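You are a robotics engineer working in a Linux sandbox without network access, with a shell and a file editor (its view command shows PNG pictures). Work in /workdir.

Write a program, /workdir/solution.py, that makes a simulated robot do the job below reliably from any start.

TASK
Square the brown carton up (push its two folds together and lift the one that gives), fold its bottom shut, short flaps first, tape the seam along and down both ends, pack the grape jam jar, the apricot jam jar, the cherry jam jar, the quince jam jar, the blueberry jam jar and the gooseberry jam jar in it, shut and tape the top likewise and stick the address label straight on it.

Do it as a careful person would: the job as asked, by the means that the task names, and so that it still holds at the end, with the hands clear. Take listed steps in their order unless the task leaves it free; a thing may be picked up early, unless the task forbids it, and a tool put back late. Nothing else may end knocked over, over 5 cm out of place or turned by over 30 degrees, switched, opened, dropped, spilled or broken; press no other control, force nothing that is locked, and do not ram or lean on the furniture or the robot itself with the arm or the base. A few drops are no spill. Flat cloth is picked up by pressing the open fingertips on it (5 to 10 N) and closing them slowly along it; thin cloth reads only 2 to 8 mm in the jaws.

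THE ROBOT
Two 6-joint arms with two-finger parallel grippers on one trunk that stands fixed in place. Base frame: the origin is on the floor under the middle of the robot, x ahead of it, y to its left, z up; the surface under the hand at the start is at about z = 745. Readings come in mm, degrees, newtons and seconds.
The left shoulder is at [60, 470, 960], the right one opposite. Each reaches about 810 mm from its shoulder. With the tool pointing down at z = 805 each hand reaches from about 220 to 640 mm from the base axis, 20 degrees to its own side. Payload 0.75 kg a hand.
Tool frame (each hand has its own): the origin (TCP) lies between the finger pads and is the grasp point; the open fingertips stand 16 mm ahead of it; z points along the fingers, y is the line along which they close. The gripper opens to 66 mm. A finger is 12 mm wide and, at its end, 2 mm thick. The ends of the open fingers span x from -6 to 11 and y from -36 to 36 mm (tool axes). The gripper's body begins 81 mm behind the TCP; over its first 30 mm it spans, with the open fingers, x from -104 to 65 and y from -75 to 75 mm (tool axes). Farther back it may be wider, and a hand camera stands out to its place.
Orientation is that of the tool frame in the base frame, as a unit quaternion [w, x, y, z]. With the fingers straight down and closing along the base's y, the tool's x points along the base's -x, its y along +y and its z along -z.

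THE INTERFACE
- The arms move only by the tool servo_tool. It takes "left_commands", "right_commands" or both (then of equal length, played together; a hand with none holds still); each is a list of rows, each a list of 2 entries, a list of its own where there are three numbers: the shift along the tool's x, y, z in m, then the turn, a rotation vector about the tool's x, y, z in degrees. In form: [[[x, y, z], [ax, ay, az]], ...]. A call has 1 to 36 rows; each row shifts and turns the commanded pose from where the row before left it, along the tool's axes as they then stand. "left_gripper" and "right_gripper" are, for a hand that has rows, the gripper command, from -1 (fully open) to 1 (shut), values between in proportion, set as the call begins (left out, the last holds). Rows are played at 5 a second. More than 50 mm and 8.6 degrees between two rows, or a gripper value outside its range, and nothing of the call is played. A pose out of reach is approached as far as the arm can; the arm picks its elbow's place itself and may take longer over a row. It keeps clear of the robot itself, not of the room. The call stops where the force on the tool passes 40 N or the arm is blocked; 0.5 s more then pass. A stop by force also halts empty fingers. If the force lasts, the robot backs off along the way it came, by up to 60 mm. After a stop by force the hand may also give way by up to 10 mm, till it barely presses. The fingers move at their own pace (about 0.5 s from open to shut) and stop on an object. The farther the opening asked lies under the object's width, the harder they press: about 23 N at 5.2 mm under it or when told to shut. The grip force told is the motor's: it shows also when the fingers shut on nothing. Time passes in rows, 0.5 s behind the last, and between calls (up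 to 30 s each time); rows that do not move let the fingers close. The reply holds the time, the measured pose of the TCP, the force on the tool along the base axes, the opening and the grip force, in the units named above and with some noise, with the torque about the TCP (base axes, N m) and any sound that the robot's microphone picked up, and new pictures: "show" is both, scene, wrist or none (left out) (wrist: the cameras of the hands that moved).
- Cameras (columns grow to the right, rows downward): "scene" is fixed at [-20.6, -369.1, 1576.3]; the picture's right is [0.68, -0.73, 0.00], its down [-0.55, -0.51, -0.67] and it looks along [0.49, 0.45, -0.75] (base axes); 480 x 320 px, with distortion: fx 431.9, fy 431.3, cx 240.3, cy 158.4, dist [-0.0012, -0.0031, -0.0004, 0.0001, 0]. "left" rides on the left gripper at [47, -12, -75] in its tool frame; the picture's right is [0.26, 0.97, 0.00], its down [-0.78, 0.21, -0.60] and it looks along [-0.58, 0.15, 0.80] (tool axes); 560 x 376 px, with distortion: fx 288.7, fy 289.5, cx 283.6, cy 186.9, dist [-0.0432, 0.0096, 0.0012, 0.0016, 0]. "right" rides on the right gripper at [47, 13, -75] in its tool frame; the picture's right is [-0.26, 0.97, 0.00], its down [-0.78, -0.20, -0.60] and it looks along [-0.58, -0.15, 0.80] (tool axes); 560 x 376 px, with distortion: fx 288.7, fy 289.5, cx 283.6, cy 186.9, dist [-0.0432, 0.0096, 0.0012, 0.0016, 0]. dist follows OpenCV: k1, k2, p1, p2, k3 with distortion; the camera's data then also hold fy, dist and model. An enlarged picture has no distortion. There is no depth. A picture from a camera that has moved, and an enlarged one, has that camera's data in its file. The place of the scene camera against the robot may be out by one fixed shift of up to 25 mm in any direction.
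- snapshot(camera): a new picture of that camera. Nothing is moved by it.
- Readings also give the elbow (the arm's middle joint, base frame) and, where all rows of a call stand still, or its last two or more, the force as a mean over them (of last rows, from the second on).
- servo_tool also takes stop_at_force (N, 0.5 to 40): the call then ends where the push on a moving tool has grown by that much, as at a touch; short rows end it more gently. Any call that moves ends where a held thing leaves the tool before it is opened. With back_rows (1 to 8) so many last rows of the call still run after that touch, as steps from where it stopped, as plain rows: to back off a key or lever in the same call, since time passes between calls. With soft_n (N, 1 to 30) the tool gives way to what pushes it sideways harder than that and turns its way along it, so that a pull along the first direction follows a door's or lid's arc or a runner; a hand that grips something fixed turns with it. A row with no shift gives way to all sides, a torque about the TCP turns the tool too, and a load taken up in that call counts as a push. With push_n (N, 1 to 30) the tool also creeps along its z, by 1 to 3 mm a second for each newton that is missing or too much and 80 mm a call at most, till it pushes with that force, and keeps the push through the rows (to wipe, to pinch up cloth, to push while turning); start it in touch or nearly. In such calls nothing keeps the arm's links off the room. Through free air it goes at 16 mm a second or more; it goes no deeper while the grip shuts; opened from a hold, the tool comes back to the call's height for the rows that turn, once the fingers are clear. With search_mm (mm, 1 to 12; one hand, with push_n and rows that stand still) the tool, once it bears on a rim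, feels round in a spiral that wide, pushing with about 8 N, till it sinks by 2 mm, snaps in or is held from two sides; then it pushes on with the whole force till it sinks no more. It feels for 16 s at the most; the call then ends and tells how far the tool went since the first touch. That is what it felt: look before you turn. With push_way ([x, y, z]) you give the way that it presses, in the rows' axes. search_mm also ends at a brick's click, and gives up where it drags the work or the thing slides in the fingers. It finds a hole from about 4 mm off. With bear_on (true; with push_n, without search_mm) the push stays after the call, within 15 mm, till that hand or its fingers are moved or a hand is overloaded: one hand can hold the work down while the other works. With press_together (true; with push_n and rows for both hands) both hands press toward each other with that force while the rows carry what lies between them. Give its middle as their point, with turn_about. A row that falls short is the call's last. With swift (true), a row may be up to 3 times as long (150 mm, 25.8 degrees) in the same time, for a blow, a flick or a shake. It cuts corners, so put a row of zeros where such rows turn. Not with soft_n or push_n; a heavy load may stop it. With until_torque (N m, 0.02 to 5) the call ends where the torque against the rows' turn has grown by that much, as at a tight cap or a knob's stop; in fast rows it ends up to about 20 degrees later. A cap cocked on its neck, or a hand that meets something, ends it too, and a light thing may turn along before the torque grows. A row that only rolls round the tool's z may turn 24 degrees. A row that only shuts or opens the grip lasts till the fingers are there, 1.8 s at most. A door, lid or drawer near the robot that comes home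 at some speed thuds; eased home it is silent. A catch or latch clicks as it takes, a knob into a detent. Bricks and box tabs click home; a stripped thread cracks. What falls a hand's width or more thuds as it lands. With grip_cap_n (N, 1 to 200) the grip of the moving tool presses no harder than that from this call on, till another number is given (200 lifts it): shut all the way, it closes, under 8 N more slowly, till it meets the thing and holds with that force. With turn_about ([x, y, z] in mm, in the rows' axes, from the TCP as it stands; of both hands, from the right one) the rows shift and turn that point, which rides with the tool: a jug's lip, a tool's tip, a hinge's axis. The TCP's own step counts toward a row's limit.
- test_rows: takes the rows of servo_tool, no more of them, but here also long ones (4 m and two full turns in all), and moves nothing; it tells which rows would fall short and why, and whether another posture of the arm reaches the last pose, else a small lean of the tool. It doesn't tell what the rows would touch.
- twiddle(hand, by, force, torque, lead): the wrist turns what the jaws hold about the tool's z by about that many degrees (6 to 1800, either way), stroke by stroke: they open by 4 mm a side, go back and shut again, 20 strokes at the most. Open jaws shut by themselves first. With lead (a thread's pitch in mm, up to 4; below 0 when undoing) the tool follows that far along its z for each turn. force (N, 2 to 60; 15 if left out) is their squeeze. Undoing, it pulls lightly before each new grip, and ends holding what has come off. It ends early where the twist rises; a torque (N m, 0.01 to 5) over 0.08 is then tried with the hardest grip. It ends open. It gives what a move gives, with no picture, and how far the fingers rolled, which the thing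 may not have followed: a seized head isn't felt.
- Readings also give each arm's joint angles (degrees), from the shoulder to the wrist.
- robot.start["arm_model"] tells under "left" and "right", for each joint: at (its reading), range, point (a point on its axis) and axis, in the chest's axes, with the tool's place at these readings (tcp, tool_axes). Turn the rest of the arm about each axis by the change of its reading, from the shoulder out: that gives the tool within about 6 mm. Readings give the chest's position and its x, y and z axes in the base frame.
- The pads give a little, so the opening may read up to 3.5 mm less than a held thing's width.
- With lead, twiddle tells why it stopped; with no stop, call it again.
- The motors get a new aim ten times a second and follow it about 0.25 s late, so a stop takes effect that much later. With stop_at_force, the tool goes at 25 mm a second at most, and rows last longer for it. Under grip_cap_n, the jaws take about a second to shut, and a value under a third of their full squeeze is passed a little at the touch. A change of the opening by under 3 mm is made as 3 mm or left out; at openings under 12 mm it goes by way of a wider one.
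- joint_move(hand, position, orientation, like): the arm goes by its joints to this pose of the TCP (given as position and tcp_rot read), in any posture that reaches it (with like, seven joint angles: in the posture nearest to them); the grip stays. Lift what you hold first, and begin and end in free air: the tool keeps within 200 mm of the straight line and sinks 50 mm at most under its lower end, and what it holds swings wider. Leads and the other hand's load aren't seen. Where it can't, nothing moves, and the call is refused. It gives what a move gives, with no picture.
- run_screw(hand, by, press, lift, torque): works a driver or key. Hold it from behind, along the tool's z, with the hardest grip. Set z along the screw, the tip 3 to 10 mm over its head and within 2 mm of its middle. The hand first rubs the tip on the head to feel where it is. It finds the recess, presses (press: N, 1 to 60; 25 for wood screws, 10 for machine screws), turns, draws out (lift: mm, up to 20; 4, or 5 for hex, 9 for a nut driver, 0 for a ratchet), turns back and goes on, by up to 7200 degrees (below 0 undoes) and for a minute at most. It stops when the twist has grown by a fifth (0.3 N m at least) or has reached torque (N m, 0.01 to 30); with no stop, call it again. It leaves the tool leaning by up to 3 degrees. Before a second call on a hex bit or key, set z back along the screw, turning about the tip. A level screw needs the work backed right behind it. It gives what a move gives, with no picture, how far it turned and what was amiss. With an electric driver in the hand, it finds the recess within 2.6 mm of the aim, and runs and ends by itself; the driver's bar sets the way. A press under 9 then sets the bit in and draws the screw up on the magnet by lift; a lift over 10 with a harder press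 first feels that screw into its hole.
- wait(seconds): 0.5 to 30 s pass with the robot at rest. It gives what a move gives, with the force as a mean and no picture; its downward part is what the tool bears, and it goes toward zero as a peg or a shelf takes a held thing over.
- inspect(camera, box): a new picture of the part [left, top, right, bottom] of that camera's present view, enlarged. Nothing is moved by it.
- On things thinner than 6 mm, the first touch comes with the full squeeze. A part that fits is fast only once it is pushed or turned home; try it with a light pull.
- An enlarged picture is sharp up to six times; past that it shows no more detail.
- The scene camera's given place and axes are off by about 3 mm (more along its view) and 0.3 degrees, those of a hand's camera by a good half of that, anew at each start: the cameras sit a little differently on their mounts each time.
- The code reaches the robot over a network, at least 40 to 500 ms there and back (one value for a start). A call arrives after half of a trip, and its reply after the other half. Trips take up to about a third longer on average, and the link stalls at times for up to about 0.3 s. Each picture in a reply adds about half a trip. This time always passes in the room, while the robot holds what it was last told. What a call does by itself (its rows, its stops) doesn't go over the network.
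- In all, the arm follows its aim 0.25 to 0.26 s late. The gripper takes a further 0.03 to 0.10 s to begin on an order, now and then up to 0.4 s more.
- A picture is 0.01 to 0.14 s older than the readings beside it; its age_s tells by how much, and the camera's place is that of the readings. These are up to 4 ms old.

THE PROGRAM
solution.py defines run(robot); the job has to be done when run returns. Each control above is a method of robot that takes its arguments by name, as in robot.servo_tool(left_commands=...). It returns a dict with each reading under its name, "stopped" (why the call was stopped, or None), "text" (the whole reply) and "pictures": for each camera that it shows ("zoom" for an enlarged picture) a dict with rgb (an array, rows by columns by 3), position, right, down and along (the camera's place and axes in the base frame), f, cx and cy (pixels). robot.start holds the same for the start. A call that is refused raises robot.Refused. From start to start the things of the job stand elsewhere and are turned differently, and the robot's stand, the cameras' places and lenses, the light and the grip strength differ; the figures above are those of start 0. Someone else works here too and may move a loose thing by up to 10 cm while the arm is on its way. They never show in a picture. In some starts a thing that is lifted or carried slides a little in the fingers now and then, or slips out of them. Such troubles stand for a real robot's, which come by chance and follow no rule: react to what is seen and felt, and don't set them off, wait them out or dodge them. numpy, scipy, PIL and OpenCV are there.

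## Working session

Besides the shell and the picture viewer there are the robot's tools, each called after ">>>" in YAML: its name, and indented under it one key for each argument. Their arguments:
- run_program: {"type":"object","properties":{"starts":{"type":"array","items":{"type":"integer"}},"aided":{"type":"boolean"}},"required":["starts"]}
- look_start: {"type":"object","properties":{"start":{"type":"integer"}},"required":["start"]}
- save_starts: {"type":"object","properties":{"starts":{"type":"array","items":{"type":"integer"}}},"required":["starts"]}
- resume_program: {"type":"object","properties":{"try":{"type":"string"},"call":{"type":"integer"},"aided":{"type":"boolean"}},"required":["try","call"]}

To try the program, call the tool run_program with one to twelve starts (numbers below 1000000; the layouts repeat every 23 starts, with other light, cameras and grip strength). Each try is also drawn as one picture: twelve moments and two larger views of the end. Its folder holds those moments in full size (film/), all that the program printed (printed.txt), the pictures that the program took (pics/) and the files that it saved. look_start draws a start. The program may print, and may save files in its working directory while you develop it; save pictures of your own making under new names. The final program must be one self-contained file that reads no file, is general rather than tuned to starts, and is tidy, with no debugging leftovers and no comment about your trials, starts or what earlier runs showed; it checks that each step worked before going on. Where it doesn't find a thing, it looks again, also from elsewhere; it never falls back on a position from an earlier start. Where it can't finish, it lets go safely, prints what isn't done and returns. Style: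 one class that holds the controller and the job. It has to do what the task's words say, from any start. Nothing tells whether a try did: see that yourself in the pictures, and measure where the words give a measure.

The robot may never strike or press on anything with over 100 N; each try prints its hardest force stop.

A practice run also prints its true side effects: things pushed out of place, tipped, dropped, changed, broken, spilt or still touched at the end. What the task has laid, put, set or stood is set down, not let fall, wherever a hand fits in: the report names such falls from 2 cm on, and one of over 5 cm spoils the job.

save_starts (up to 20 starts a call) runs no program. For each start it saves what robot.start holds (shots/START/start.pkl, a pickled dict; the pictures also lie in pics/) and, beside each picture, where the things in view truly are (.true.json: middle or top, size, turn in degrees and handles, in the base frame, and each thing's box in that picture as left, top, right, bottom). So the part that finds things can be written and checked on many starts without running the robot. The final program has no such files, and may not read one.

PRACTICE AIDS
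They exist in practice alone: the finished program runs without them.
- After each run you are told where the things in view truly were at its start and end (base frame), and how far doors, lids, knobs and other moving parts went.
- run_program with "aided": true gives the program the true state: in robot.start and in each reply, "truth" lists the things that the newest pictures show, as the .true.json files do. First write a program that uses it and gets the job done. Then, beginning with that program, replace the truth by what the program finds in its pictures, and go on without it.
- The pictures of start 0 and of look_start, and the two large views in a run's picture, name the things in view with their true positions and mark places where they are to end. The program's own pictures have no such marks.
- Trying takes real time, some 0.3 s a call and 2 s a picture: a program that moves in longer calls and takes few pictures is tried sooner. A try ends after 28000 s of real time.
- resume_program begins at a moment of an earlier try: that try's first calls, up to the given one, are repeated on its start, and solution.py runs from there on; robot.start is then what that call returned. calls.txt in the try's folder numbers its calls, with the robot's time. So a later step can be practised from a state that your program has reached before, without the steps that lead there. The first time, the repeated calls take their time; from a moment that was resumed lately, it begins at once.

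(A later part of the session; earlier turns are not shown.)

```bash
cd /workdir && cat p1_geo.py
```

```text
"""Set up a flat carton, pack six jam jars in it, tape it shut and label it."""
from contextlib import suppress
from functools import cache, partial
from heapq import heappop, heappush
from itertools import product, takewhile

import cv2
import numpy as np
from scipy.spatial.transform import Rotation

HANDS = ("left", "right")
SIDE = {"left": -1, "right": 1}
EX, EY, EZ = np.eye(3)
TABLE = 745.0

# The arm: its six joints leave out the third reading, which never moves.
LIMITS = np.array([[-175, 175], [-104, 70], [2, 178], [-175, 175], [-105, 126], [-175, 175.0]])
PEDESTAL, UPPER_ARM, FOREARM, HAND, ELBOW_BEND = 127.0, 305.94, 300.0, 199.7, 11.31
FRICTION = np.array([0.245, 0.19, 0.41, 0.09, 0.09, 0.26])
FRICTION_OF_LOAD = np.array([0, 0.37, 0, 0, 0, 0])
SOFTNESS = np.array([0.65, 0.169, 0.144, 0.58, 0.412, 0.93])
LEVERS = np.array([8, 8, 6, 3, 3.5, 0.8])
TIP = np.array([3, 0, 16.0])
NO_LOAD = 0.0, np.zeros(3), np.zeros((0, 3))

# The carton: half its inner length and width, its board, and its flaps (long, short).
LONG, SHORT, BOARD = 100.0, 70.0, 3.5
HINGE, FLAP = (48.5, 44.5), (70.0, 71.0)
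OPEN, SPRUNG, SHUT = (0, 0, 0, 0), (52, 85, 52, 85), (90, 90, 90, 90)
WORK_YAW = -36.5
CARTON_SPREAD = np.array([15, 15, 8, 0, 10, 12, 12, 12, 12, 2, 2, 2, 2])
FLAT_SPREAD = CARTON_SPREAD * (np.arange(13) < 3)
# Where along the flat's edges the hands may squeeze it.
ALONGS = range(-70, 136, 34)

# The jars in the order of packing, and where they go in the carton.
JARS = ("grape", "apricot", "cherry", "quince", "blueberry", "gooseberry")
SLOTS = ((1, -1), (-1, -1), (1, 1), (-1, 1), (0, -1), (0, 1))
JAR_RADIUS, JAR_HEIGHT, LID_LEVEL = 25.0, 57.0, TABLE + 67

# The tape gun in its own frame: from the middle of the handle, x toward the roller and z along the roll's axis.
ROLL, ROLLER = np.array([129, 25.5, 0.0]), np.array([234.5, -34, 0.0])
GRASP = np.array([48, -7, 34.0])
GUN_LEVEL, GUN_MASS, GUN_CENTRE = TABLE + 29, 0.62, np.array([109, 28, 0.0])
# The outline of the roller's way round the carton: along the seam, above it, and the gun's tilt.
TAPE_WAY = ((135, 50, -19), (130, -35, -18), (118, -35, -13), (116, -10, -13), (109, 16, -19), (-40, 12, -25),
            (-108, 12, -45), (-131, -4, -51), (-127, -14, -55), (-121, -40, -55), (-114, -42, -36), (-145, 30, -30),
            (0, 55, -25))

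LABEL_LENGTH, LABEL_WIDTH, LABEL_LEVEL = 114.0, 76.0, TABLE + 75

# Colours, as log ratios of red to green and green to blue: the table's, and for others their angle in that plane,
# how far it may be off and their least depth.
WOOD = np.array([0.33, 0.38])
HUES = {"grape": (-52, 40, 0.1), "apricot": (65, 18, 0.45), "cherry": (7, 28, 0.2), "quince": (86, 18, 0.3),
        "blueberry": (-116, 35, 0.15), "gooseberry": (120, 30, 0.2), "red": (7, 30, 0.2)}


# ---------------------------------------------------------------------- vectors and poses

def vec(*a):
    return np.array(a, float)


def unit(v):
    return np.asarray(v, float) / np.linalg.norm(v)


def rot(axis, degrees=1.0):
    return cv2.Rodrigues(np.asarray(axis, float) * np.radians(degrees))[0]


def rotvec(R):
    return Rotation.from_matrix(R).as_rotvec(degrees=True)


def cos(degrees):
    return np.cos(np.radians(degrees))


def sin(degrees):
    return np.sin(np.radians(degrees))


def wrap(degrees):
    return (degrees + 180) % 360 - 180


def heading(yaw):
    return vec(cos(yaw), sin(yaw), 0)


def yaw_of(way):
    return np.degrees(np.arctan2(way[1], way[0]))


def slant(toward, lean):
    """The way down, leaning by so many degrees toward a level way."""
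    return toward * sin(lean) - EZ * cos(lean)


def frame(z, x=None, y=None):
    """Axes with the given z, and x or y as near as may be to the one given."""
    z = unit(z)
    if x is None:
        x = np.cross(y, z)
    x = unit(x - z * (z @ x))
    return np.c_[x, np.cross(z, x), z]


def down(yaw=0.0, pitch=0.0, roll=0.0):
    """Tool axes with the fingers down; a negative pitch leans them toward the yaw's way."""
    return rot(EZ, yaw) @ rot(EY, pitch) @ rot(EX, roll) @ np.diag([-1.0, 1, -1])


def tips_at(point, R):
    """The pose that has the middle of the fingertips at the point."""
    return point - R @ TIP, R


def moved(pose, by):
    return pose[0] + by, pose[1]


def backed(pose, distance):
    return moved(pose, -distance * pose[1][:, 2])


def fork(point, way, lean, side, roll, width):
    """The rear finger's pad at the point, to push along a level way; the hand leans back, and aside by `side`."""
    R = rot(way, side) @ frame(slant(way, lean), x=roll * np.cross(way, EZ))
    across = R[:, 1] * np.sign(R[:, 1] @ way)
    return tips_at(point + across * width / 2 + 6 * abs(sin(side)) * EZ, R)


def claw(point, way, aside, rise, roll):
    """One open finger's pad at the point, facing along the way and upward; the hand comes in from aside."""
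    face = (way * cos(12) - aside * sin(12)) * cos(22) + EZ * sin(22)
    level = unit(np.cross(EZ, face))
    level *= np.sign(level @ aside)
    upward = np.cross(face, level)
    back = level * cos(rise) + upward * np.sign(upward[2]) * sin(rise)
    R = frame(-back * cos(5) - face * sin(5), y=roll * (face * cos(5) - back * sin(5)))
    return tips_at(point + R @ vec(-6 * np.sign(R[:, 0] @ way), 33 * roll, 0), R)


def looking(hand, target, yaw, rise, distance):
    """The pose from which the hand's camera sees the target between the open fingers."""
    way, camera = slant(heading(yaw), 90 - rise), vec(47, 12.5 * SIDE[hand], -75)
    R = frame(way, y=heading(yaw + 90)) @ frame(6 * EZ - camera, y=EY).T
    return target - distance * way - R @ camera, R


def line(start, waypoints, step=30.0, turn=6.0, about=TIP):
    """Poses along straight legs, on which the tool point `about` moves evenly."""
    (p0, R0), poses = start, []
    for p, R in waypoints:
        v, a, b = rotvec(R0.T @ R), p0 + R0 @ about, p + R @ about
        n = int(np.ceil(max(1, np.linalg.norm(p - p0) / step, np.linalg.norm(v) / turn)))
        for t in np.arange(1, n + 1) / n:
            Rt = R0 @ rot(v, t)
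            poses.append((a + (b - a) * t - Rt @ about, Rt))
        p0, R0 = p, R
    return poses


def best(options, score, enough=10.0):
    """The first option that scores enough, else the best one, with its score."""
    top = None, -9999.0
    for option in options:
        value = score(option)
        if value >= enough:
            return option, value
        if value > top[1] + 0.3:
            top = option, value
    return top


# ---------------------------------------------------------------------- the arms

def arm_at(hand, tilt=(0, 0)):
    """An arm's side, shoulder and base axes, with its pedestal tilted about x and y."""
    axes = rot((*tilt, 0))
    return SIDE[hand], vec(60, -470 * SIDE[hand], 960 - PEDESTAL) + PEDESTAL * axes[:, 2], axes


AS_READ = {hand: arm_at(hand) for hand in HANDS}


def chain(arm, q):
    """Elbow, wrist, tool axes and joint axes at these joint angles."""
    s, shoulder, base = arm
    R1 = base @ rot(EZ, s * q[0])
    R3 = R1 @ rot(EY, q[1] + q[2])
    R4 = R3 @ rot(EZ, s * q[3])
    R = R4 @ rot(EY, q[4]) @ rot(EZ, s * q[5])
    elbow = shoulder + R1 @ vec(sin(q[1] + ELBOW_BEND), 0, cos(q[1] + ELBOW_BEND)) * UPPER_ARM
    axes = np.array([s * R1[:, 2], R1[:, 1], R1[:, 1], s * R3[:, 2], R4[:, 1], s * R[:, 2]])
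    return elbow, elbow + R3[:, 2] * FOREARM, R, axes


def fk(arm, q):
    _, wrist, R, _ = chain(arm, q)
    return wrist + R[:, 2] * HAND, R


def ik(arm, pose, near=None, flip=0):
    """Joint angles for a pose: those nearest to `near`, else with the given wrist flip; None if out of reach."""
    (s, shoulder, base), (p, R) = arm, pose
    w = (p - R[:, 2] * HAND - shoulder) @ base
    d = np.linalg.norm(w)
    if not 60 < d < UPPER_ARM + FOREARM - 1:
        return None
    lift = np.degrees(np.arccos((UPPER_ARM**2 + d * d - FOREARM**2) / (2 * UPPER_ARM * d)))
    bend = np.degrees(np.arccos((UPPER_ARM**2 + FOREARM**2 - d * d) / (2 * UPPER_ARM * FOREARM)))
    q1, q2, q3 = yaw_of(w), np.degrees(np.arccos(w[2] / d)) - lift - ELBOW_BEND, 180 - bend + ELBOW_BEND
    M = (base @ rot(EZ, q1) @ rot(EY, q2 + q3)).T @ R
    q4, q5, q6 = yaw_of(M[:, 2]), np.degrees(np.arccos(np.clip(M[2, 2], -1, 1))), yaw_of((-M[2, 0], M[2, 1]))
    both = [vec(s * q1, q2, q3, s * q4, q5, s * q6),
            vec(s * q1, q2, q3, s * wrap(q4 + 180), -q5, s * wrap(q6 + 180))]
    if near is None:
        return both[flip]
    return min((near + wrap(q - near) for q in both), key=lambda q: abs(q - near).sum())


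def follow(arm, poses, q):
    """Joint angles along the poses, going on from q; None if one is out of reach."""
    angles = []
    for pose in poses:
        q = None if q is None else ik(arm, pose, q)
        if q is None:
            return None
        angles.append(q)
    return np.array(angles)


def margin(q):
    """Degrees left to the nearest joint limit."""
    return -999.0 if q is None else min((q - LIMITS[:, 0]).min(), (LIMITS[:, 1] - q).min())


def comfort(angles):
    """How far a run of joint angles keeps from the limits, a straight wrist and a straight elbow."""
    if angles is None:
        return -999.0
    return 2 * min(margin(angles) - 6, (angles[:, 4] * np.sign(angles[0, 4])).min() - 10, angles[:, 2].min() - 28)


def sag(arm, q, load, push):
    """Degrees by which each joint gives way to gravity and to the tool's push.

    The load is a mass and its place in the tool; the push is a force in the base frame and its place in the tool.
    """
    elbow, wrist, R, axes = chain(arm, q)
    shoulder, weight = arm[1], -9.81 * EZ
    forces = [((shoulder + elbow) / 2, 0.55 * weight), ((elbow + wrist) / 2, 0.78 * weight),
              (wrist + R @ vec(-9, 0, 95), 0.87 * weight), (wrist + R @ (load[1] + HAND * EZ), load[0] * weight),
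              (wrist + R @ (push[3:] + HAND * EZ), -push[:3])]
    places, forces = np.array(forces).transpose(1, 0, 2)
    pivots = zip([shoulder] * 2 + [elbow] + [wrist] * 3, (0, 0, 1, 2, 2, 2), axes)
    return SOFTNESS * [np.cross(places[k:] - pivot, forces[k:]).sum(0) @ axis for pivot, k, axis in pivots] / 1000


# ---------------------------------------------------------------------- shapes and distances

def block(low, high, place=(0, 0, 0), axes=np.eye(3)):
    """A box from corner to corner in the given frame, as its middle, axes and half sizes."""
    low, high = vec(*low), vec(*high)
    return place + axes @ (low + high) / 2, axes, abs(high - low) / 2


def skin(blocks, spacing=20.0):
    """Points all over the faces of the blocks."""
    points = []
    for middle, axes, half in blocks:
        grid = np.stack(np.meshgrid(*[np.linspace(-1, 1, 2 + int(2 * h / spacing)) for h in half]), -1).reshape(-1, 3)
        points.append(middle + (grid[abs(grid).max(1) == 1] * half) @ axes.T)
    return np.concatenate(points)


def gaps(points, blocks):
    """Each point's distance from the nearest block; negative inside one."""
    out = np.full(len(points), 99.0)
    centre, radius = (points.max(0) + points.min(0)) / 2, np.linalg.norm(np.ptp(points, axis=0)) / 2
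    for middle, axes, half in blocks:
        if (abs((centre - middle) @ axes) - half).max() < radius + 40:
            d = abs((points - middle) @ axes) - half
            out = np.minimum(out, np.sqrt((np.maximum(d, 0) ** 2).sum(1)) + np.minimum(d.max(1), 0))
    return out


# The gripper's body in the tool frame: rail, hand camera, depth camera and motor.
BODY = [block((-22, -75, -108), (22, 75, -81)), block((20, -28, -104), (65, 28, -76)),
        block((-104, -23, -147), (-40, 23, -103)), block((-42, -32, -200), (28, 32, -108))]
BODY_SKIN = skin(BODY, 24)
PLATFORM = block((-300, -700, 774), (184, 700, 845))
TABLE_TOP = block((0, -900, TABLE - 99), (999, 900, TABLE))
GUN = [block((-65, -11, -15), (70, 11, 15)), block((70, -30, -29), (180, 78, 29)),
       block((150, -47, -29), (246, 0, 29))]


def bulk(name, x):
    """Blocks round the named thing, given its place and its yaw (of a jar: the height of its lid)."""
    place, axes = vec(*x[:2], TABLE), rot(EZ, x[2])
    if name in JARS:
        return [block((-23, -23, 0), (23, 23, x[2] - TABLE), place)]
    return {"tape gun": [(place + axes @ middle + (GUN_LEVEL - TABLE) * EZ, axes, half) for middle, _, half in GUN],
            "label": [block((-33, -60, 0), (85, 60, 75), place, axes), block((-60, -41, 50), (57, 41, 76), place, axes)],
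            "board": [block((-135, -90, -30), (135, 90, 10), place, axes)],
            "leaflet": [block((0, -210, 0), (20, 210, 282), place, axes @ rot(EY, 20))]}[name]


def finger_skin(width):
    """Points on the edges of both tapered fingers, from their tips back."""
    t = np.linspace(0, 90, 10)
    x, inner, outer = np.minimum(6 + 0.33 * t, 30), 0.09 * t, np.minimum(2 + 0.42 * t, 24)
    return np.stack([np.c_[TIP[0] + a * x, b * (width / 2 + y), TIP[2] - t]
                     for a in (-1, 1) for b in (-1, 1) for y in (inner, outer)], 1).reshape(-1, 3)


def clearance(arm, q, blocks, width=66.0):
    """The distance of hand and forearm from the blocks; only the fingers may come down to the table."""
    elbow, wrist, R, _ = chain(arm, q)
    hand = wrist + (np.r_[BODY_SKIN, finger_skin(width)] + HAND * EZ) @ R.T
    return min(gaps(hand, blocks).min(), gaps(np.linspace(wrist, elbow, 9), blocks).min() - 42,
               hand[:len(BODY_SKIN), 2].min() - TABLE)


def arm_blocks(arm, q):
    elbow, wrist, R, _ = chain(arm, q)
    p = wrist + HAND * R[:, 2]
    return [(p + R @ middle, R, half) for middle, _, half in BODY] + [
        block((-20, -45, -81), (20, 45, -20), p, R),
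        block((-40, -40, -30), (40, 40, FOREARM), wrist, frame(elbow - wrist, x=EZ + 0.01))]


# ---------------------------------------------------------------------- the carton

def carton(x, y, yaw, roll=0, skew=90, upper=OPEN, lower=OPEN):
    """A carton's state. Its own z runs from the lower to the upper flaps; `skew` is 90 when it is square.

    The flaps are given by how far they are folded in, on the walls at its -y, +x, +y and -x.
    """
    return vec(x, y, yaw, roll, skew, *upper, *lower)


def carton_corners(state):
    side = vec(cos(state[4]), sin(state[4]), 0)
    return [a * LONG * EX + b * SHORT * side for a, b in ((-1, -1), (1, -1), (1, 1), (-1, 1))]


def own_plates(state):
    """The four walls and the eight flaps as blocks, in the carton's own frame."""
    corners, walls, flaps = carton_corners(state), [], [[], []]
    for k in range(4):
        a, b = corners[k], corners[(k + 1) % 4]
        half, hinge = (LONG, SHORT)[k % 2], HINGE[k % 2]
        along = (b - a) / (2 * half)
        axes = np.array([[along[0], -along[1], 0], [along[1], along[0], 0], [0, 0, 1]])
        middle = (a + b) / 2 - BOARD / 2 * axes[:, 1]
        walls.append((middle, axes, vec(half, BOARD / 2, hinge)))
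        for end, sign in enumerate((1, -1)):
            turned = axes @ rot(EX, -sign * state[5 + 4 * end + k])
            flaps[end].append((middle + sign * (hinge * EZ + FLAP[k % 2] / 2 * turned[:, 2]), turned,
                               vec(half - 2, BOARD / 2, FLAP[k % 2] / 2)))
    return walls + flaps[0] + flaps[1]


def carton_pose(state, own=None):
    """The carton's middle and axes as it rests on the table."""
    K = rot(EZ, state[2]) @ rot(EX, state[3])
    lowest = min(K[2] @ middle - abs(K[2] @ axes) @ half for middle, axes, half in own or own_plates(state))
    return vec(state[0], state[1], TABLE - lowest), K


def plates(state):
    own = own_plates(state)
    M, K = carton_pose(state, own)
    return [(M + K @ middle, K @ axes, half) for middle, axes, half in own]


def hinge_of(M, way, long):
    """The middle of the upper hinge whose flap folds along the way."""
    return M - ((SHORT if long else LONG) + BOARD / 2) * way + HINGE[not long] * EZ


def on_flap(M, way, long, angle, radius):
    """A point on the outside of that flap, folded in by the angle."""
    return hinge_of(M, way, long) + rot(np.cross(EZ, way), angle) @ (radius * EZ - BOARD / 2 * way)


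def pinching(state, flap, angle, radius, along, lean, roll):
    """The jaws on an upper flap of the upright carton, from above and leaning along the flap."""
    middle, axes, half = plates(state)[flap]
    way, edge = axes[:, 1], -axes[:, 0]
    turn = rot(edge, angle)
    return tips_at(middle + half[2] * EZ + turn @ (radius * EZ + along * edge),
                   turn @ frame(slant(edge, lean), y=roll * way))


def changed(state, place=None, yaw=None, roll=None, skew=None, upper=None):
    new = state.copy()
    for part, value in ((slice(2), place), (2, yaw), (3, roll), (4, skew), (slice(5, 9), upper)):
        if value is not None:
            new[part] = value
    return new


def opened(flat):
    """The flat as it springs back once its far fold has been raised."""
    return changed(flat, flat[:2] - 15 * heading(flat[2])[:2], skew=39)


def is_shut(state, lower=False):
    return state[5 + 4 * lower:9 + 4 * lower].min() > 72


def plainest(state):
    """The same carton, told so that a lying open one has a skew under 90, and a flat one has no bent flaps."""
    x, y, yaw, roll, skew = state[:5]
    if roll > 45 and skew > 100 and not is_shut(state, lower=True):
        return plainest(carton(x, y, wrap(yaw + 180), roll, 180 - skew, state[[9, 12, 11, 10]], state[[5, 8, 7, 6]]))
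    return carton(x, y, yaw, roll, np.clip(skew, 1.5, 15)) if skew < 15 else state


def postures(state):
    """The ways in which the carton may have come to rest, were it let fall or knocked over."""
    x, y, yaw = state[:3]
    if not is_shut(state) and not is_shut(state, lower=True):
        return [carton(x, y, yaw, *posture) for posture in ((90, 2), (90, 40), (90, 85), (0, 40), (0, 90), (0, 140))]
    return [carton(x, y, yaw, upper=upper, lower=lower) for upper, lower in ((SHUT, OPEN), (OPEN, SHUT), (SHUT, SHUT))] + [
        carton(x, y, yaw, 90, lower=SHUT)]


def outline(*states):
    return np.concatenate([skin(plates(state), 40) for state in states])


def ground(state):
    """The point of the table under the carton's middle, and the level ways along and across the carton."""
    return vec(state[0], state[1], TABLE), heading(state[2]), heading(state[2] + 90)


def diagonal(skew):
    """The length of the diagonal between the two folds, and its angle from the long walls."""
    half = LONG * EX + SHORT * heading(skew)
    return 2 * np.linalg.norm(half), yaw_of(half)


# ---------------------------------------------------------------------- how the hands meet the carton

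def squeezing(hand, turn, along, roll, state, gap=0, up=0):
    """Both open fingers against the edge of the flat that faces this way from its length."""
    middle, out, edge = ground(changed(state, yaw=state[2] + turn))
    half = LONG + SHORT + 2 if turn % 180 == 0 else HINGE[0] + FLAP[0]
    out = out * -SIDE[hand]
    return tips_at(middle + along * edge + (half + gap + 6) * out + (up + 1) * EZ, frame(slant(-out, 8), x=roll * out))


def pinning(side, state, along, lean, turn, roll, across, height):
    """The shut fingers, aslant, on the ledge by which the flat's lower flap juts out on the right (side 1) or left.

    Once they are on it, the hand leans back out of the way of the rising walls.
    """
    middle, u, v = ground(state)
    v = side * v
    way = rot(EZ, side * turn) @ v
    R = frame(slant(way, np.interp(across, (104, 108), (47, lean))), x=roll * np.cross(way, EZ))
    return tips_at(middle + along * u - (across + 1 + 6 * abs(sin(turn))) * v + (height + 1.4) * EZ, R)


def hooking(side, aside, rise, state, angle, beyond=0, radius=2 * SHORT):
    """One finger behind the flat's far fold, which has risen by the angle."""
    middle, u, v = ground(state)
    point = middle + (LONG - SHORT + beyond + radius * cos(angle)) * u + side * aside * v + radius * sin(angle) * EZ
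    return claw(point, -u, side * v, rise, side)


def fold_line(state):
    """The yaw of the line through the standing tube's two folds, from right to left."""
    return (state[2] + diagonal(state[4])[1]) % 180


def cradling(hand, state, skew, gap=0, width=26):
    """The half-open jaws round a fold of the standing tube, as it is squeezed from this state to that skew."""
    length, angle = diagonal(skew)
    out = -SIDE[hand] * heading(fold_line(state) - angle + skew / 2)
    point = vec(*state[:2], TABLE + 138) - SIDE[hand] * (length / 2 + gap) * heading(fold_line(state))
    R = frame(slant(-out, 60), x=-EZ)
    depth = (width / 2 * cos(skew / 2) - BOARD) / sin(skew / 2)
    return tips_at(point - depth * out + 6 * R[:, 0] * np.sign(R[:, 0] @ out), R)


def carrying(start, end, lift, flap, along, turn, pitch, roll):
    """Poses that take an upper long flap in the jaws, lift the carton by it and set it down in another state.

    The jaws bend the flap outward: by the pitch as they take it, and then by as much as the carton's weight does.
    """
    own, outward = own_plates(start), (flap - 1) * EY
    point = own[flap][0] + vec(along, 0, HINGE[0] + 14)

    def holding(share, bend):
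        (M, K), bent = carton_pose(start + (end - start) * share, own), rot(np.cross(EZ, outward), bend)
        return tips_at(M + K @ point, K @ bent @ frame(rot(EY, turn) @ -EZ, y=roll * EY))

    taking, down_again = holding(0, pitch), moved(holding(1, 8), 3 * EZ + 10 * rot(EZ, end[2]) @ outward)
    held = [moved(holding(share, 10), lift * EZ) for share in np.linspace(max(pitch - 10, 0) / 90, 1, 10)]
    landing = moved(down_again, 14 * EZ - 14 * rot(EZ, end[2]) @ outward)
    return [moved(taking, 75 * carton_pose(start, own)[1][:, 2]), taking, *held, landing, down_again, backed(down_again, 80)]


def folding(M, way, long, width, along, lean, side, roll, angle, radius, out=0):
    """A finger's pad on the outside of a flap."""
    point = on_flap(M, way, long, angle, radius) + along * np.cross(EZ, way) - out * way
    return fork(point, way, lean, side, roll, width)


def creeping(M, way, along, side, roll, angle, radius, out=0, lean=None):
    """The shut fingers on the outside of a long flap, with the hand far over to one end of it."""
    edge = np.cross(EZ, way)
    lean = np.interp(angle, (0, 90), (28, 10)) if lean is None else lean
    point = on_flap(M, way, True, angle, radius) + along * edge - out * way + 6 * sin(side) * EZ
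    return tips_at(point, rot(edge, -lean) @ frame(slant(edge, side), y=roll * way))


def tipping(hand, roll, point, yaw, swing, gap):
    """A finger's pad on an end wall, level with the point."""
    way = -SIDE[hand] * heading(yaw)
    R = rot(heading(yaw), -swing) @ frame(slant(way, 30), x=roll * heading(yaw + 90))
    return tips_at(point - (LONG + BOARD + gap) * way + 33 * R[:, 1] * np.sign(R[:, 1] @ way), R)


def gun_axes(u, tilt):
    """The gun's axes as it runs against the way u, roller down; a negative tilt has the roller trail."""
    x, z = slant(-u, tilt), np.cross(u, EZ)
    return np.c_[x, np.cross(z, x), z]
```

```bash
cd /workdir && cat p3_ctl.py
```

```text
class Packer:
    """The controller of both arms, the camera work and the job.

    Whatever goes wrong in a step raises RuntimeError; the step is then tried anew from a fresh look.
    """

    def __init__(self, robot):
        self.robot, self.last = robot, robot.start
        self.arm = dict(AS_READ)
        self.errors = {hand: np.zeros(14) for hand in HANDS}
        self.load = {hand: NO_LOAD for hand in HANDS}
        self.command, self.q, self.slack, self.push = {}, {}, {}, {}
        self.things = {"unseen": [block((0, -900, 0), (900, 900, TABLE + 110)),
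                                  block((0, -320, 0), (20, 320, 400), vec(590, 0, TABLE), rot(EY, 20))]}
        self.tint = {hand: np.zeros(2) for hand in HANDS}
        self.places, self.doubts, self.way_back = {}, {}, {}
        self.box, self.gun_home, self.seat, self.steepest, self.swerve = None, None, GRASP, -13, 0
        self.heard, self.strips, self.undone = "", [0, 0], []
        for hand in HANDS:
            self.resync(hand)

    # ------------------------------------------------------------------ arm control

    def call(self, tool, **arguments):
        reply = getattr(self.robot, tool)(**arguments)
        if "left_position" in reply:
            self.last = reply
        self.heard += str(reply.get("heard", ""))
        return reply

    def read_pose(self, hand):
        w, x, y, z = self.last[hand + "_tcp_rot"]
        return vec(*self.last[hand + "_position"]), Rotation.from_quat([x, y, z, w]).as_matrix()

    def read_joints(self, hand):
        q = np.delete(vec(*self.last[hand + "_joint angles"]), 2)
        exact = ik(AS_READ[hand], self.read_pose(hand), q)
        return q if exact is None or abs(exact - q).max() > 1 else exact

    def measured(self, hand):
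        """Where the tool truly is."""
        return fk(self.arm[hand], self.read_joints(hand) + self.errors[hand][:6])

    def aim(self, hand):
        """Where the tool was last meant to be."""
        return fk(self.arm[hand], self.q[hand])

    def lag(self, hand, spot=TIP):
        """How far a point of the tool is from where it was meant to be."""
        (p, R), (p0, R0) = self.measured(hand), self.aim(hand)
        return p + R @ spot - p0 - R0 @ spot

    def resync(self, hand):
        """Take the present pose as the commanded one, as the robot does after a stop."""
        self.command[hand] = self.read_pose(hand)
        self.q[hand] = self.read_joints(hand) + self.errors[hand][:6]
        self.slack[hand], self.push[hand] = np.zeros(6), np.r_[0, 0, 0, TIP]

    def release(self, hand):
        """Note that the hand holds nothing any more."""
        self.load[hand] = NO_LOAD
        self.way_back.pop(hand, None)

    def motor_pose(self, hand):
        """The pose to command so that the soft joints come to their aim against gravity, friction and the push."""
        give = sag(self.arm[hand], self.q[hand], self.load[hand], self.push[hand])
        drag = (FRICTION + FRICTION_OF_LOAD * abs(give)) * self.slack[hand]
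        return fk(AS_READ[hand], self.q[hand] - give + drag - self.errors[hand][:6])

    def check(self, reply, hands):
        short = [hand for hand in hands if f"{hand} hand out of reach" in reply["text"]]
        for hand in HANDS if reply["stopped"] else short:
            self.resync(hand)
        for hand in hands:
            if f"({hand} hand): the held thing left" in (reply["stopped"] or ""):
                self.release(hand)
        if reply["stopped"] or short:
            raise RuntimeError(reply["stopped"] or f"the {short[0]} hand fell short")

    def play(self, paths, grips=None, pushes=None, **options):
        """Move the hands through their lists of poses together, and let them come to rest.

        On the way each hand's push goes over to the one given: a force and, if not the fingertips, its place.
        """
        count, plans = max(len(poses) for poses in paths.values()), {}
        for hand, poses in paths.items():
            angles = follow(self.arm[hand], poses, self.q[hand])
            if angles is None or margin(angles - self.errors[hand][:6]) < 1.5:
                raise RuntimeError(f"the {hand} hand can't reach its place")
            angles = [self.q[hand], *angles] + [angles[-1]] * (count + 2 - len(poses))
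            slack, old, plans[hand] = self.slack[hand], self.push[hand], []
            new = np.r_[(pushes or {}).get(hand, old), TIP][:6]
            for k, (before, q) in enumerate(zip(angles, angles[1:])):
                slack = np.clip(slack + (q - before) / 0.15, -1, 1)
                plans[hand].append((q, slack, old + (new - old) * min(1, (k + 1) / count)))
            plans[hand].append((angles[-1], np.zeros(6), new))
        for first in range(0, count + 3, 36):
            arguments = dict(options)
            for hand, plan in plans.items():
                rows = arguments[hand + "_commands"] = []
                for self.q[hand], self.slack[hand], self.push[hand] in plan[first:first + 36]:
                    (p0, R0), (p, R) = self.command[hand], self.motor_pose(hand)
                    share = 1 / max(1, np.linalg.norm(p - p0) / 49, np.linalg.norm(rotvec(R0.T @ R)) / 8.5)
                    shift, turn = share * (p - p0), share * rotvec(R0.T @ R)
                    rows.append([(shift @ R0 / 1000).tolist(), turn.tolist()])
                    self.command[hand] = p0 + shift, R0 @ rot(turn)
                if hand in (grips or {}):
                    arguments[hand + "_gripper"] = float(1 - np.clip(grips[hand], 0, 66) / 33)
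            self.check(self.call("servo_tool", **arguments), paths)

    def move(self, hand, *waypoints, step=20.0, turn=6.0, about=TIP, grip=None, push=None, **options):
        poses = line(self.aim(hand), waypoints or [self.aim(hand)] * 2, step, turn, about)
        self.play({hand: poses}, None if grip is None else {hand: grip},
                  None if push is None else {hand: np.r_[push, about]}, **options)

    def move_both(self, makers, *keys, step=12.0, grip=None, pushes=None):
        """Both hands go in step through the poses that their makers give for the keys."""
        paths = {hand: [self.aim(hand)] for hand in HANDS}
        for key in keys:
            legs = {hand: line(paths[hand][-1], [makers[hand](*key)], step) for hand in HANDS}
            count = max(len(leg) for leg in legs.values())
            for hand, leg in legs.items():
                (p0, R0), (p, R) = paths[hand][-1], leg[-1]
                paths[hand] += [tips_at((p0 + R0 @ TIP) * (1 - t) + (p + R @ TIP) * t, R0 @ rot(rotvec(R0.T @ R), t))
                                for t in np.arange(1, count + 1) / count]
        self.play({hand: poses[1:] for hand, poses in paths.items()},
                  None if grip is None else dict.fromkeys(HANDS, grip), pushes)

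    def shift(self, hand, by, **options):
        self.move(hand, moved(self.aim(hand), by), **options)

    def grip(self, hand, width, **options):
        self.move(hand, grip=width, **options)
        return self.last[hand + "_gripper_width"]

    def settle(self, hand, within=1.2):
        """In free air, close up on the aim."""
        for _ in range(4):
            if np.linalg.norm(self.lag(hand)) < within:
                return
            error = self.q[hand] - self.read_joints(hand) - self.errors[hand][:6]
            self.slack[hand] = np.sign(error) * (abs(error) * LEVERS > within / 4)
            self.play({hand: [self.aim(hand)]})

    def bear(self, hand, force, spot=TIP, most=12.0):
        """Press with the force, and tell how far from the aim the surface was met; the aim goes there."""
        way, total = unit(force), 0.0
        self.move(hand, push=force, about=spot)
        for _ in range(3):
            further = np.clip(total + self.lag(hand, spot) @ way, -most, most) - total
            if abs(further) < 1.5:
                break
            self.shift(hand, further * way, step=3)
            total += further
        return total * way

    def glide(self, hand, q):
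        """Take a load gently to these joint angles, if the wrist needn't go straight on the way."""
        start = self.q[hand]
        if not self.load[hand][0] or min(start[4] * np.sign(q[4]), abs(q[4])) < 12:
            return False
        shares = (1 - cos(np.linspace(0, 180, 4 + int((abs(q - start) * LEVERS).max() / 13)))) / 2
        self.play({hand: [fk(self.arm[hand], start + share * (q - start)) for share in shares[1:]]})
        return True

    def swing(self, hand, q):
        """Go straight to these joint angles, by the joints."""
        before = self.q[hand]
        self.q[hand], self.slack[hand], self.push[hand] = q, np.zeros(6), np.r_[0, 0, 0, TIP]
        position, axes = self.motor_pose(hand)
        x, y, z, w = Rotation.from_matrix(axes).as_quat().tolist()
        try:
            reply = self.call("joint_move", hand=hand, position=position.tolist(), orientation=[w, x, y, z],
                              like=np.insert(q - self.errors[hand][:6], 2, 0).tolist())
        except self.robot.Refused:
            self.q[hand] = before
            return False
        self.command[hand] = position, axes
        self.check(reply, [hand])
        if abs(self.read_joints(hand) + self.errors[hand][:6] - q).max() > 15:
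            self.q[hand] = ik(self.arm[hand], self.aim(hand), self.read_joints(hand))
            raise RuntimeError(f"the {hand} arm came into another posture")
        return True

    # ------------------------------------------------------------------ planning

    def fixed(self, *but):
        """Blocks round everything on the table but the carton and the things named."""
        return [PLATFORM] + [b for name, blocks in self.things.items() if name not in but for b in blocks]

    def other_arm(self, hand):
        other = HANDS[hand == "left"]
        return arm_blocks(self.arm[other], self.q[other])

    def around(self, hand):
        """Blocks round all that a hand has to keep clear of on its way."""
        return self.fixed() + self.other_arm(hand) + ([] if self.box is None else plates(self.box))

    def suits(self, hand, poses, blocks=None, width=66.0, q=None):
        """How well a path suits the arm (below 0: not at all), and its joint angles in the best posture."""
        arm = self.arm[hand]
        if any(ik(arm, pose) is None for pose in poses):
            return -999.0, None
        poses = line(poses[0], poses, 35, 12)
        firsts = [ik(arm, poses[0], flip=flip) for flip in (0, 1)] if q is None else [q]
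        angles = max((follow(arm, poses, first) for first in firsts), key=comfort)
        value, blocks = comfort(angles), self.fixed() if blocks is None else blocks
        if value > -15 and blocks:
            value = min(value, min(clearance(arm, q, blocks, width) for q in angles) - 3)
        return value, angles

    def choose(self, hand, maker, options, keys, blocks=None, width=66.0, enough=10):
        """The maker of poses bound to the option that suits the arm at the keys, and how well it does."""
        def score(option):
            return self.suits(hand, [maker(*option, *key) for key in keys], blocks, width)[0]

        option, value = best(options, score, enough)
        self.note("choose", hand, round(value), option)
        return partial(maker, *option or ()), value

    def plan(self, hand, *arguments, **options):
        maker, value = self.choose(hand, *arguments, **options)
        if value < -8:
            raise RuntimeError(f"the {hand} hand has no room")
        return maker

    def room(self, hand, q, blocks):
        """The distance of the arm and its load from the blocks."""
        room, points = clearance(self.arm[hand], q, blocks), self.load[hand][2]
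        if len(points):
            p, R = fk(self.arm[hand], q)
            room = min(room, gaps(p + points @ R.T, blocks).min())
        return room

    def route(self, hand, goal, wide=30):
        """Joint angles by way of which the arm gets to the goal through free air, if it can with so wide a berth."""
        arm, start = self.arm[hand], self.q[hand]
        blocks = self.around(hand) + [TABLE_TOP]
        ends = [(q, self.room(hand, q, blocks)) for q in (start, goal)]

        def free(a, b):
            return all(self.room(hand, q, blocks) >= min(wide, *[room - 3 + abs(q - end).max() / 2 for end, room in ends])
                       for q in np.linspace(a, b, 3 + int(abs(b - a).max() / 3))[1:-1])

        def exits(q):
            pose = fk(arm, q)
            ways = [ik(arm, moved(backed(pose, back), up * EZ), q)
                    for up, back in ((70, 0), (50, 50), (0, 80), (150, 0), (130, 80))]
            return [[]] + [[way] for way in ways if margin(way) > 6 and free(q, way)]

        if free(start, goal):
            return [goal]
        random = np.random.default_rng(0)
        pairs = sorted(product(exits(start), exits(goal)), key=lambda pair: len(pair[0] + pair[1]))
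        for attempt in range(len(pairs) + 400):
            (out, back), between = pairs[attempt % len(pairs)], []
            if attempt >= len(pairs):
                share = random.random(6) if attempt % 2 else random.random()
                q = start + (goal - start) * share + random.normal([0, -15, -10, 0, 0, 0], [15, 15, 15, 20, 20, 20])
                if margin(q) < 8 or abs(q[4]) < 12 or q[2] < 30 or self.room(hand, q, blocks) < wide:
                    continue
                between = [q]
            legs = (out or [start]) + between + (back or [goal])
            if all(free(a, b) for a, b in zip(legs, legs[1:])):
                return out + between + back + [goal]
        if wide > 6:
            return self.route(hand, goal, wide - 12)
        raise RuntimeError(f"the {hand} arm finds no free way")

    def go(self, hand, *poses):
        """Travel through free air to the first pose, in the posture that suits all of them best."""
        value, angles = self.suits(hand, poses, [])
        if value < -10:
            raise RuntimeError(f"the {hand} hand can't reach its place")
        legs = self.route(hand, angles[0])
        while legs:
            if self.glide(hand, legs[0]) or self.swing(hand, legs[0]):
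                legs.pop(0)
            elif abs(legs[0] - self.q[hand]).max() > 8:
                legs.insert(0, (legs[0] + self.q[hand]) / 2)
            else:
                raise RuntimeError(f"the {hand} arm finds no free way")

    def go_both(self, makers, keys):
        for hand in HANDS:
            self.go(hand, *[makers[hand](*key) for key in keys])

    def park(self, hand):
        """Take the hand aside, to where its camera overlooks the middle of the table."""
        pose = looking(hand, vec(350, 0, TABLE + 80), 78 * SIDE[hand], 45, 520)
        if np.linalg.norm(self.aim(hand)[0] - pose[0]) > 20:
            self.go(hand, pose)
        if self.last[hand + "_gripper_width"] < 60:
            self.grip(hand, 66)
```

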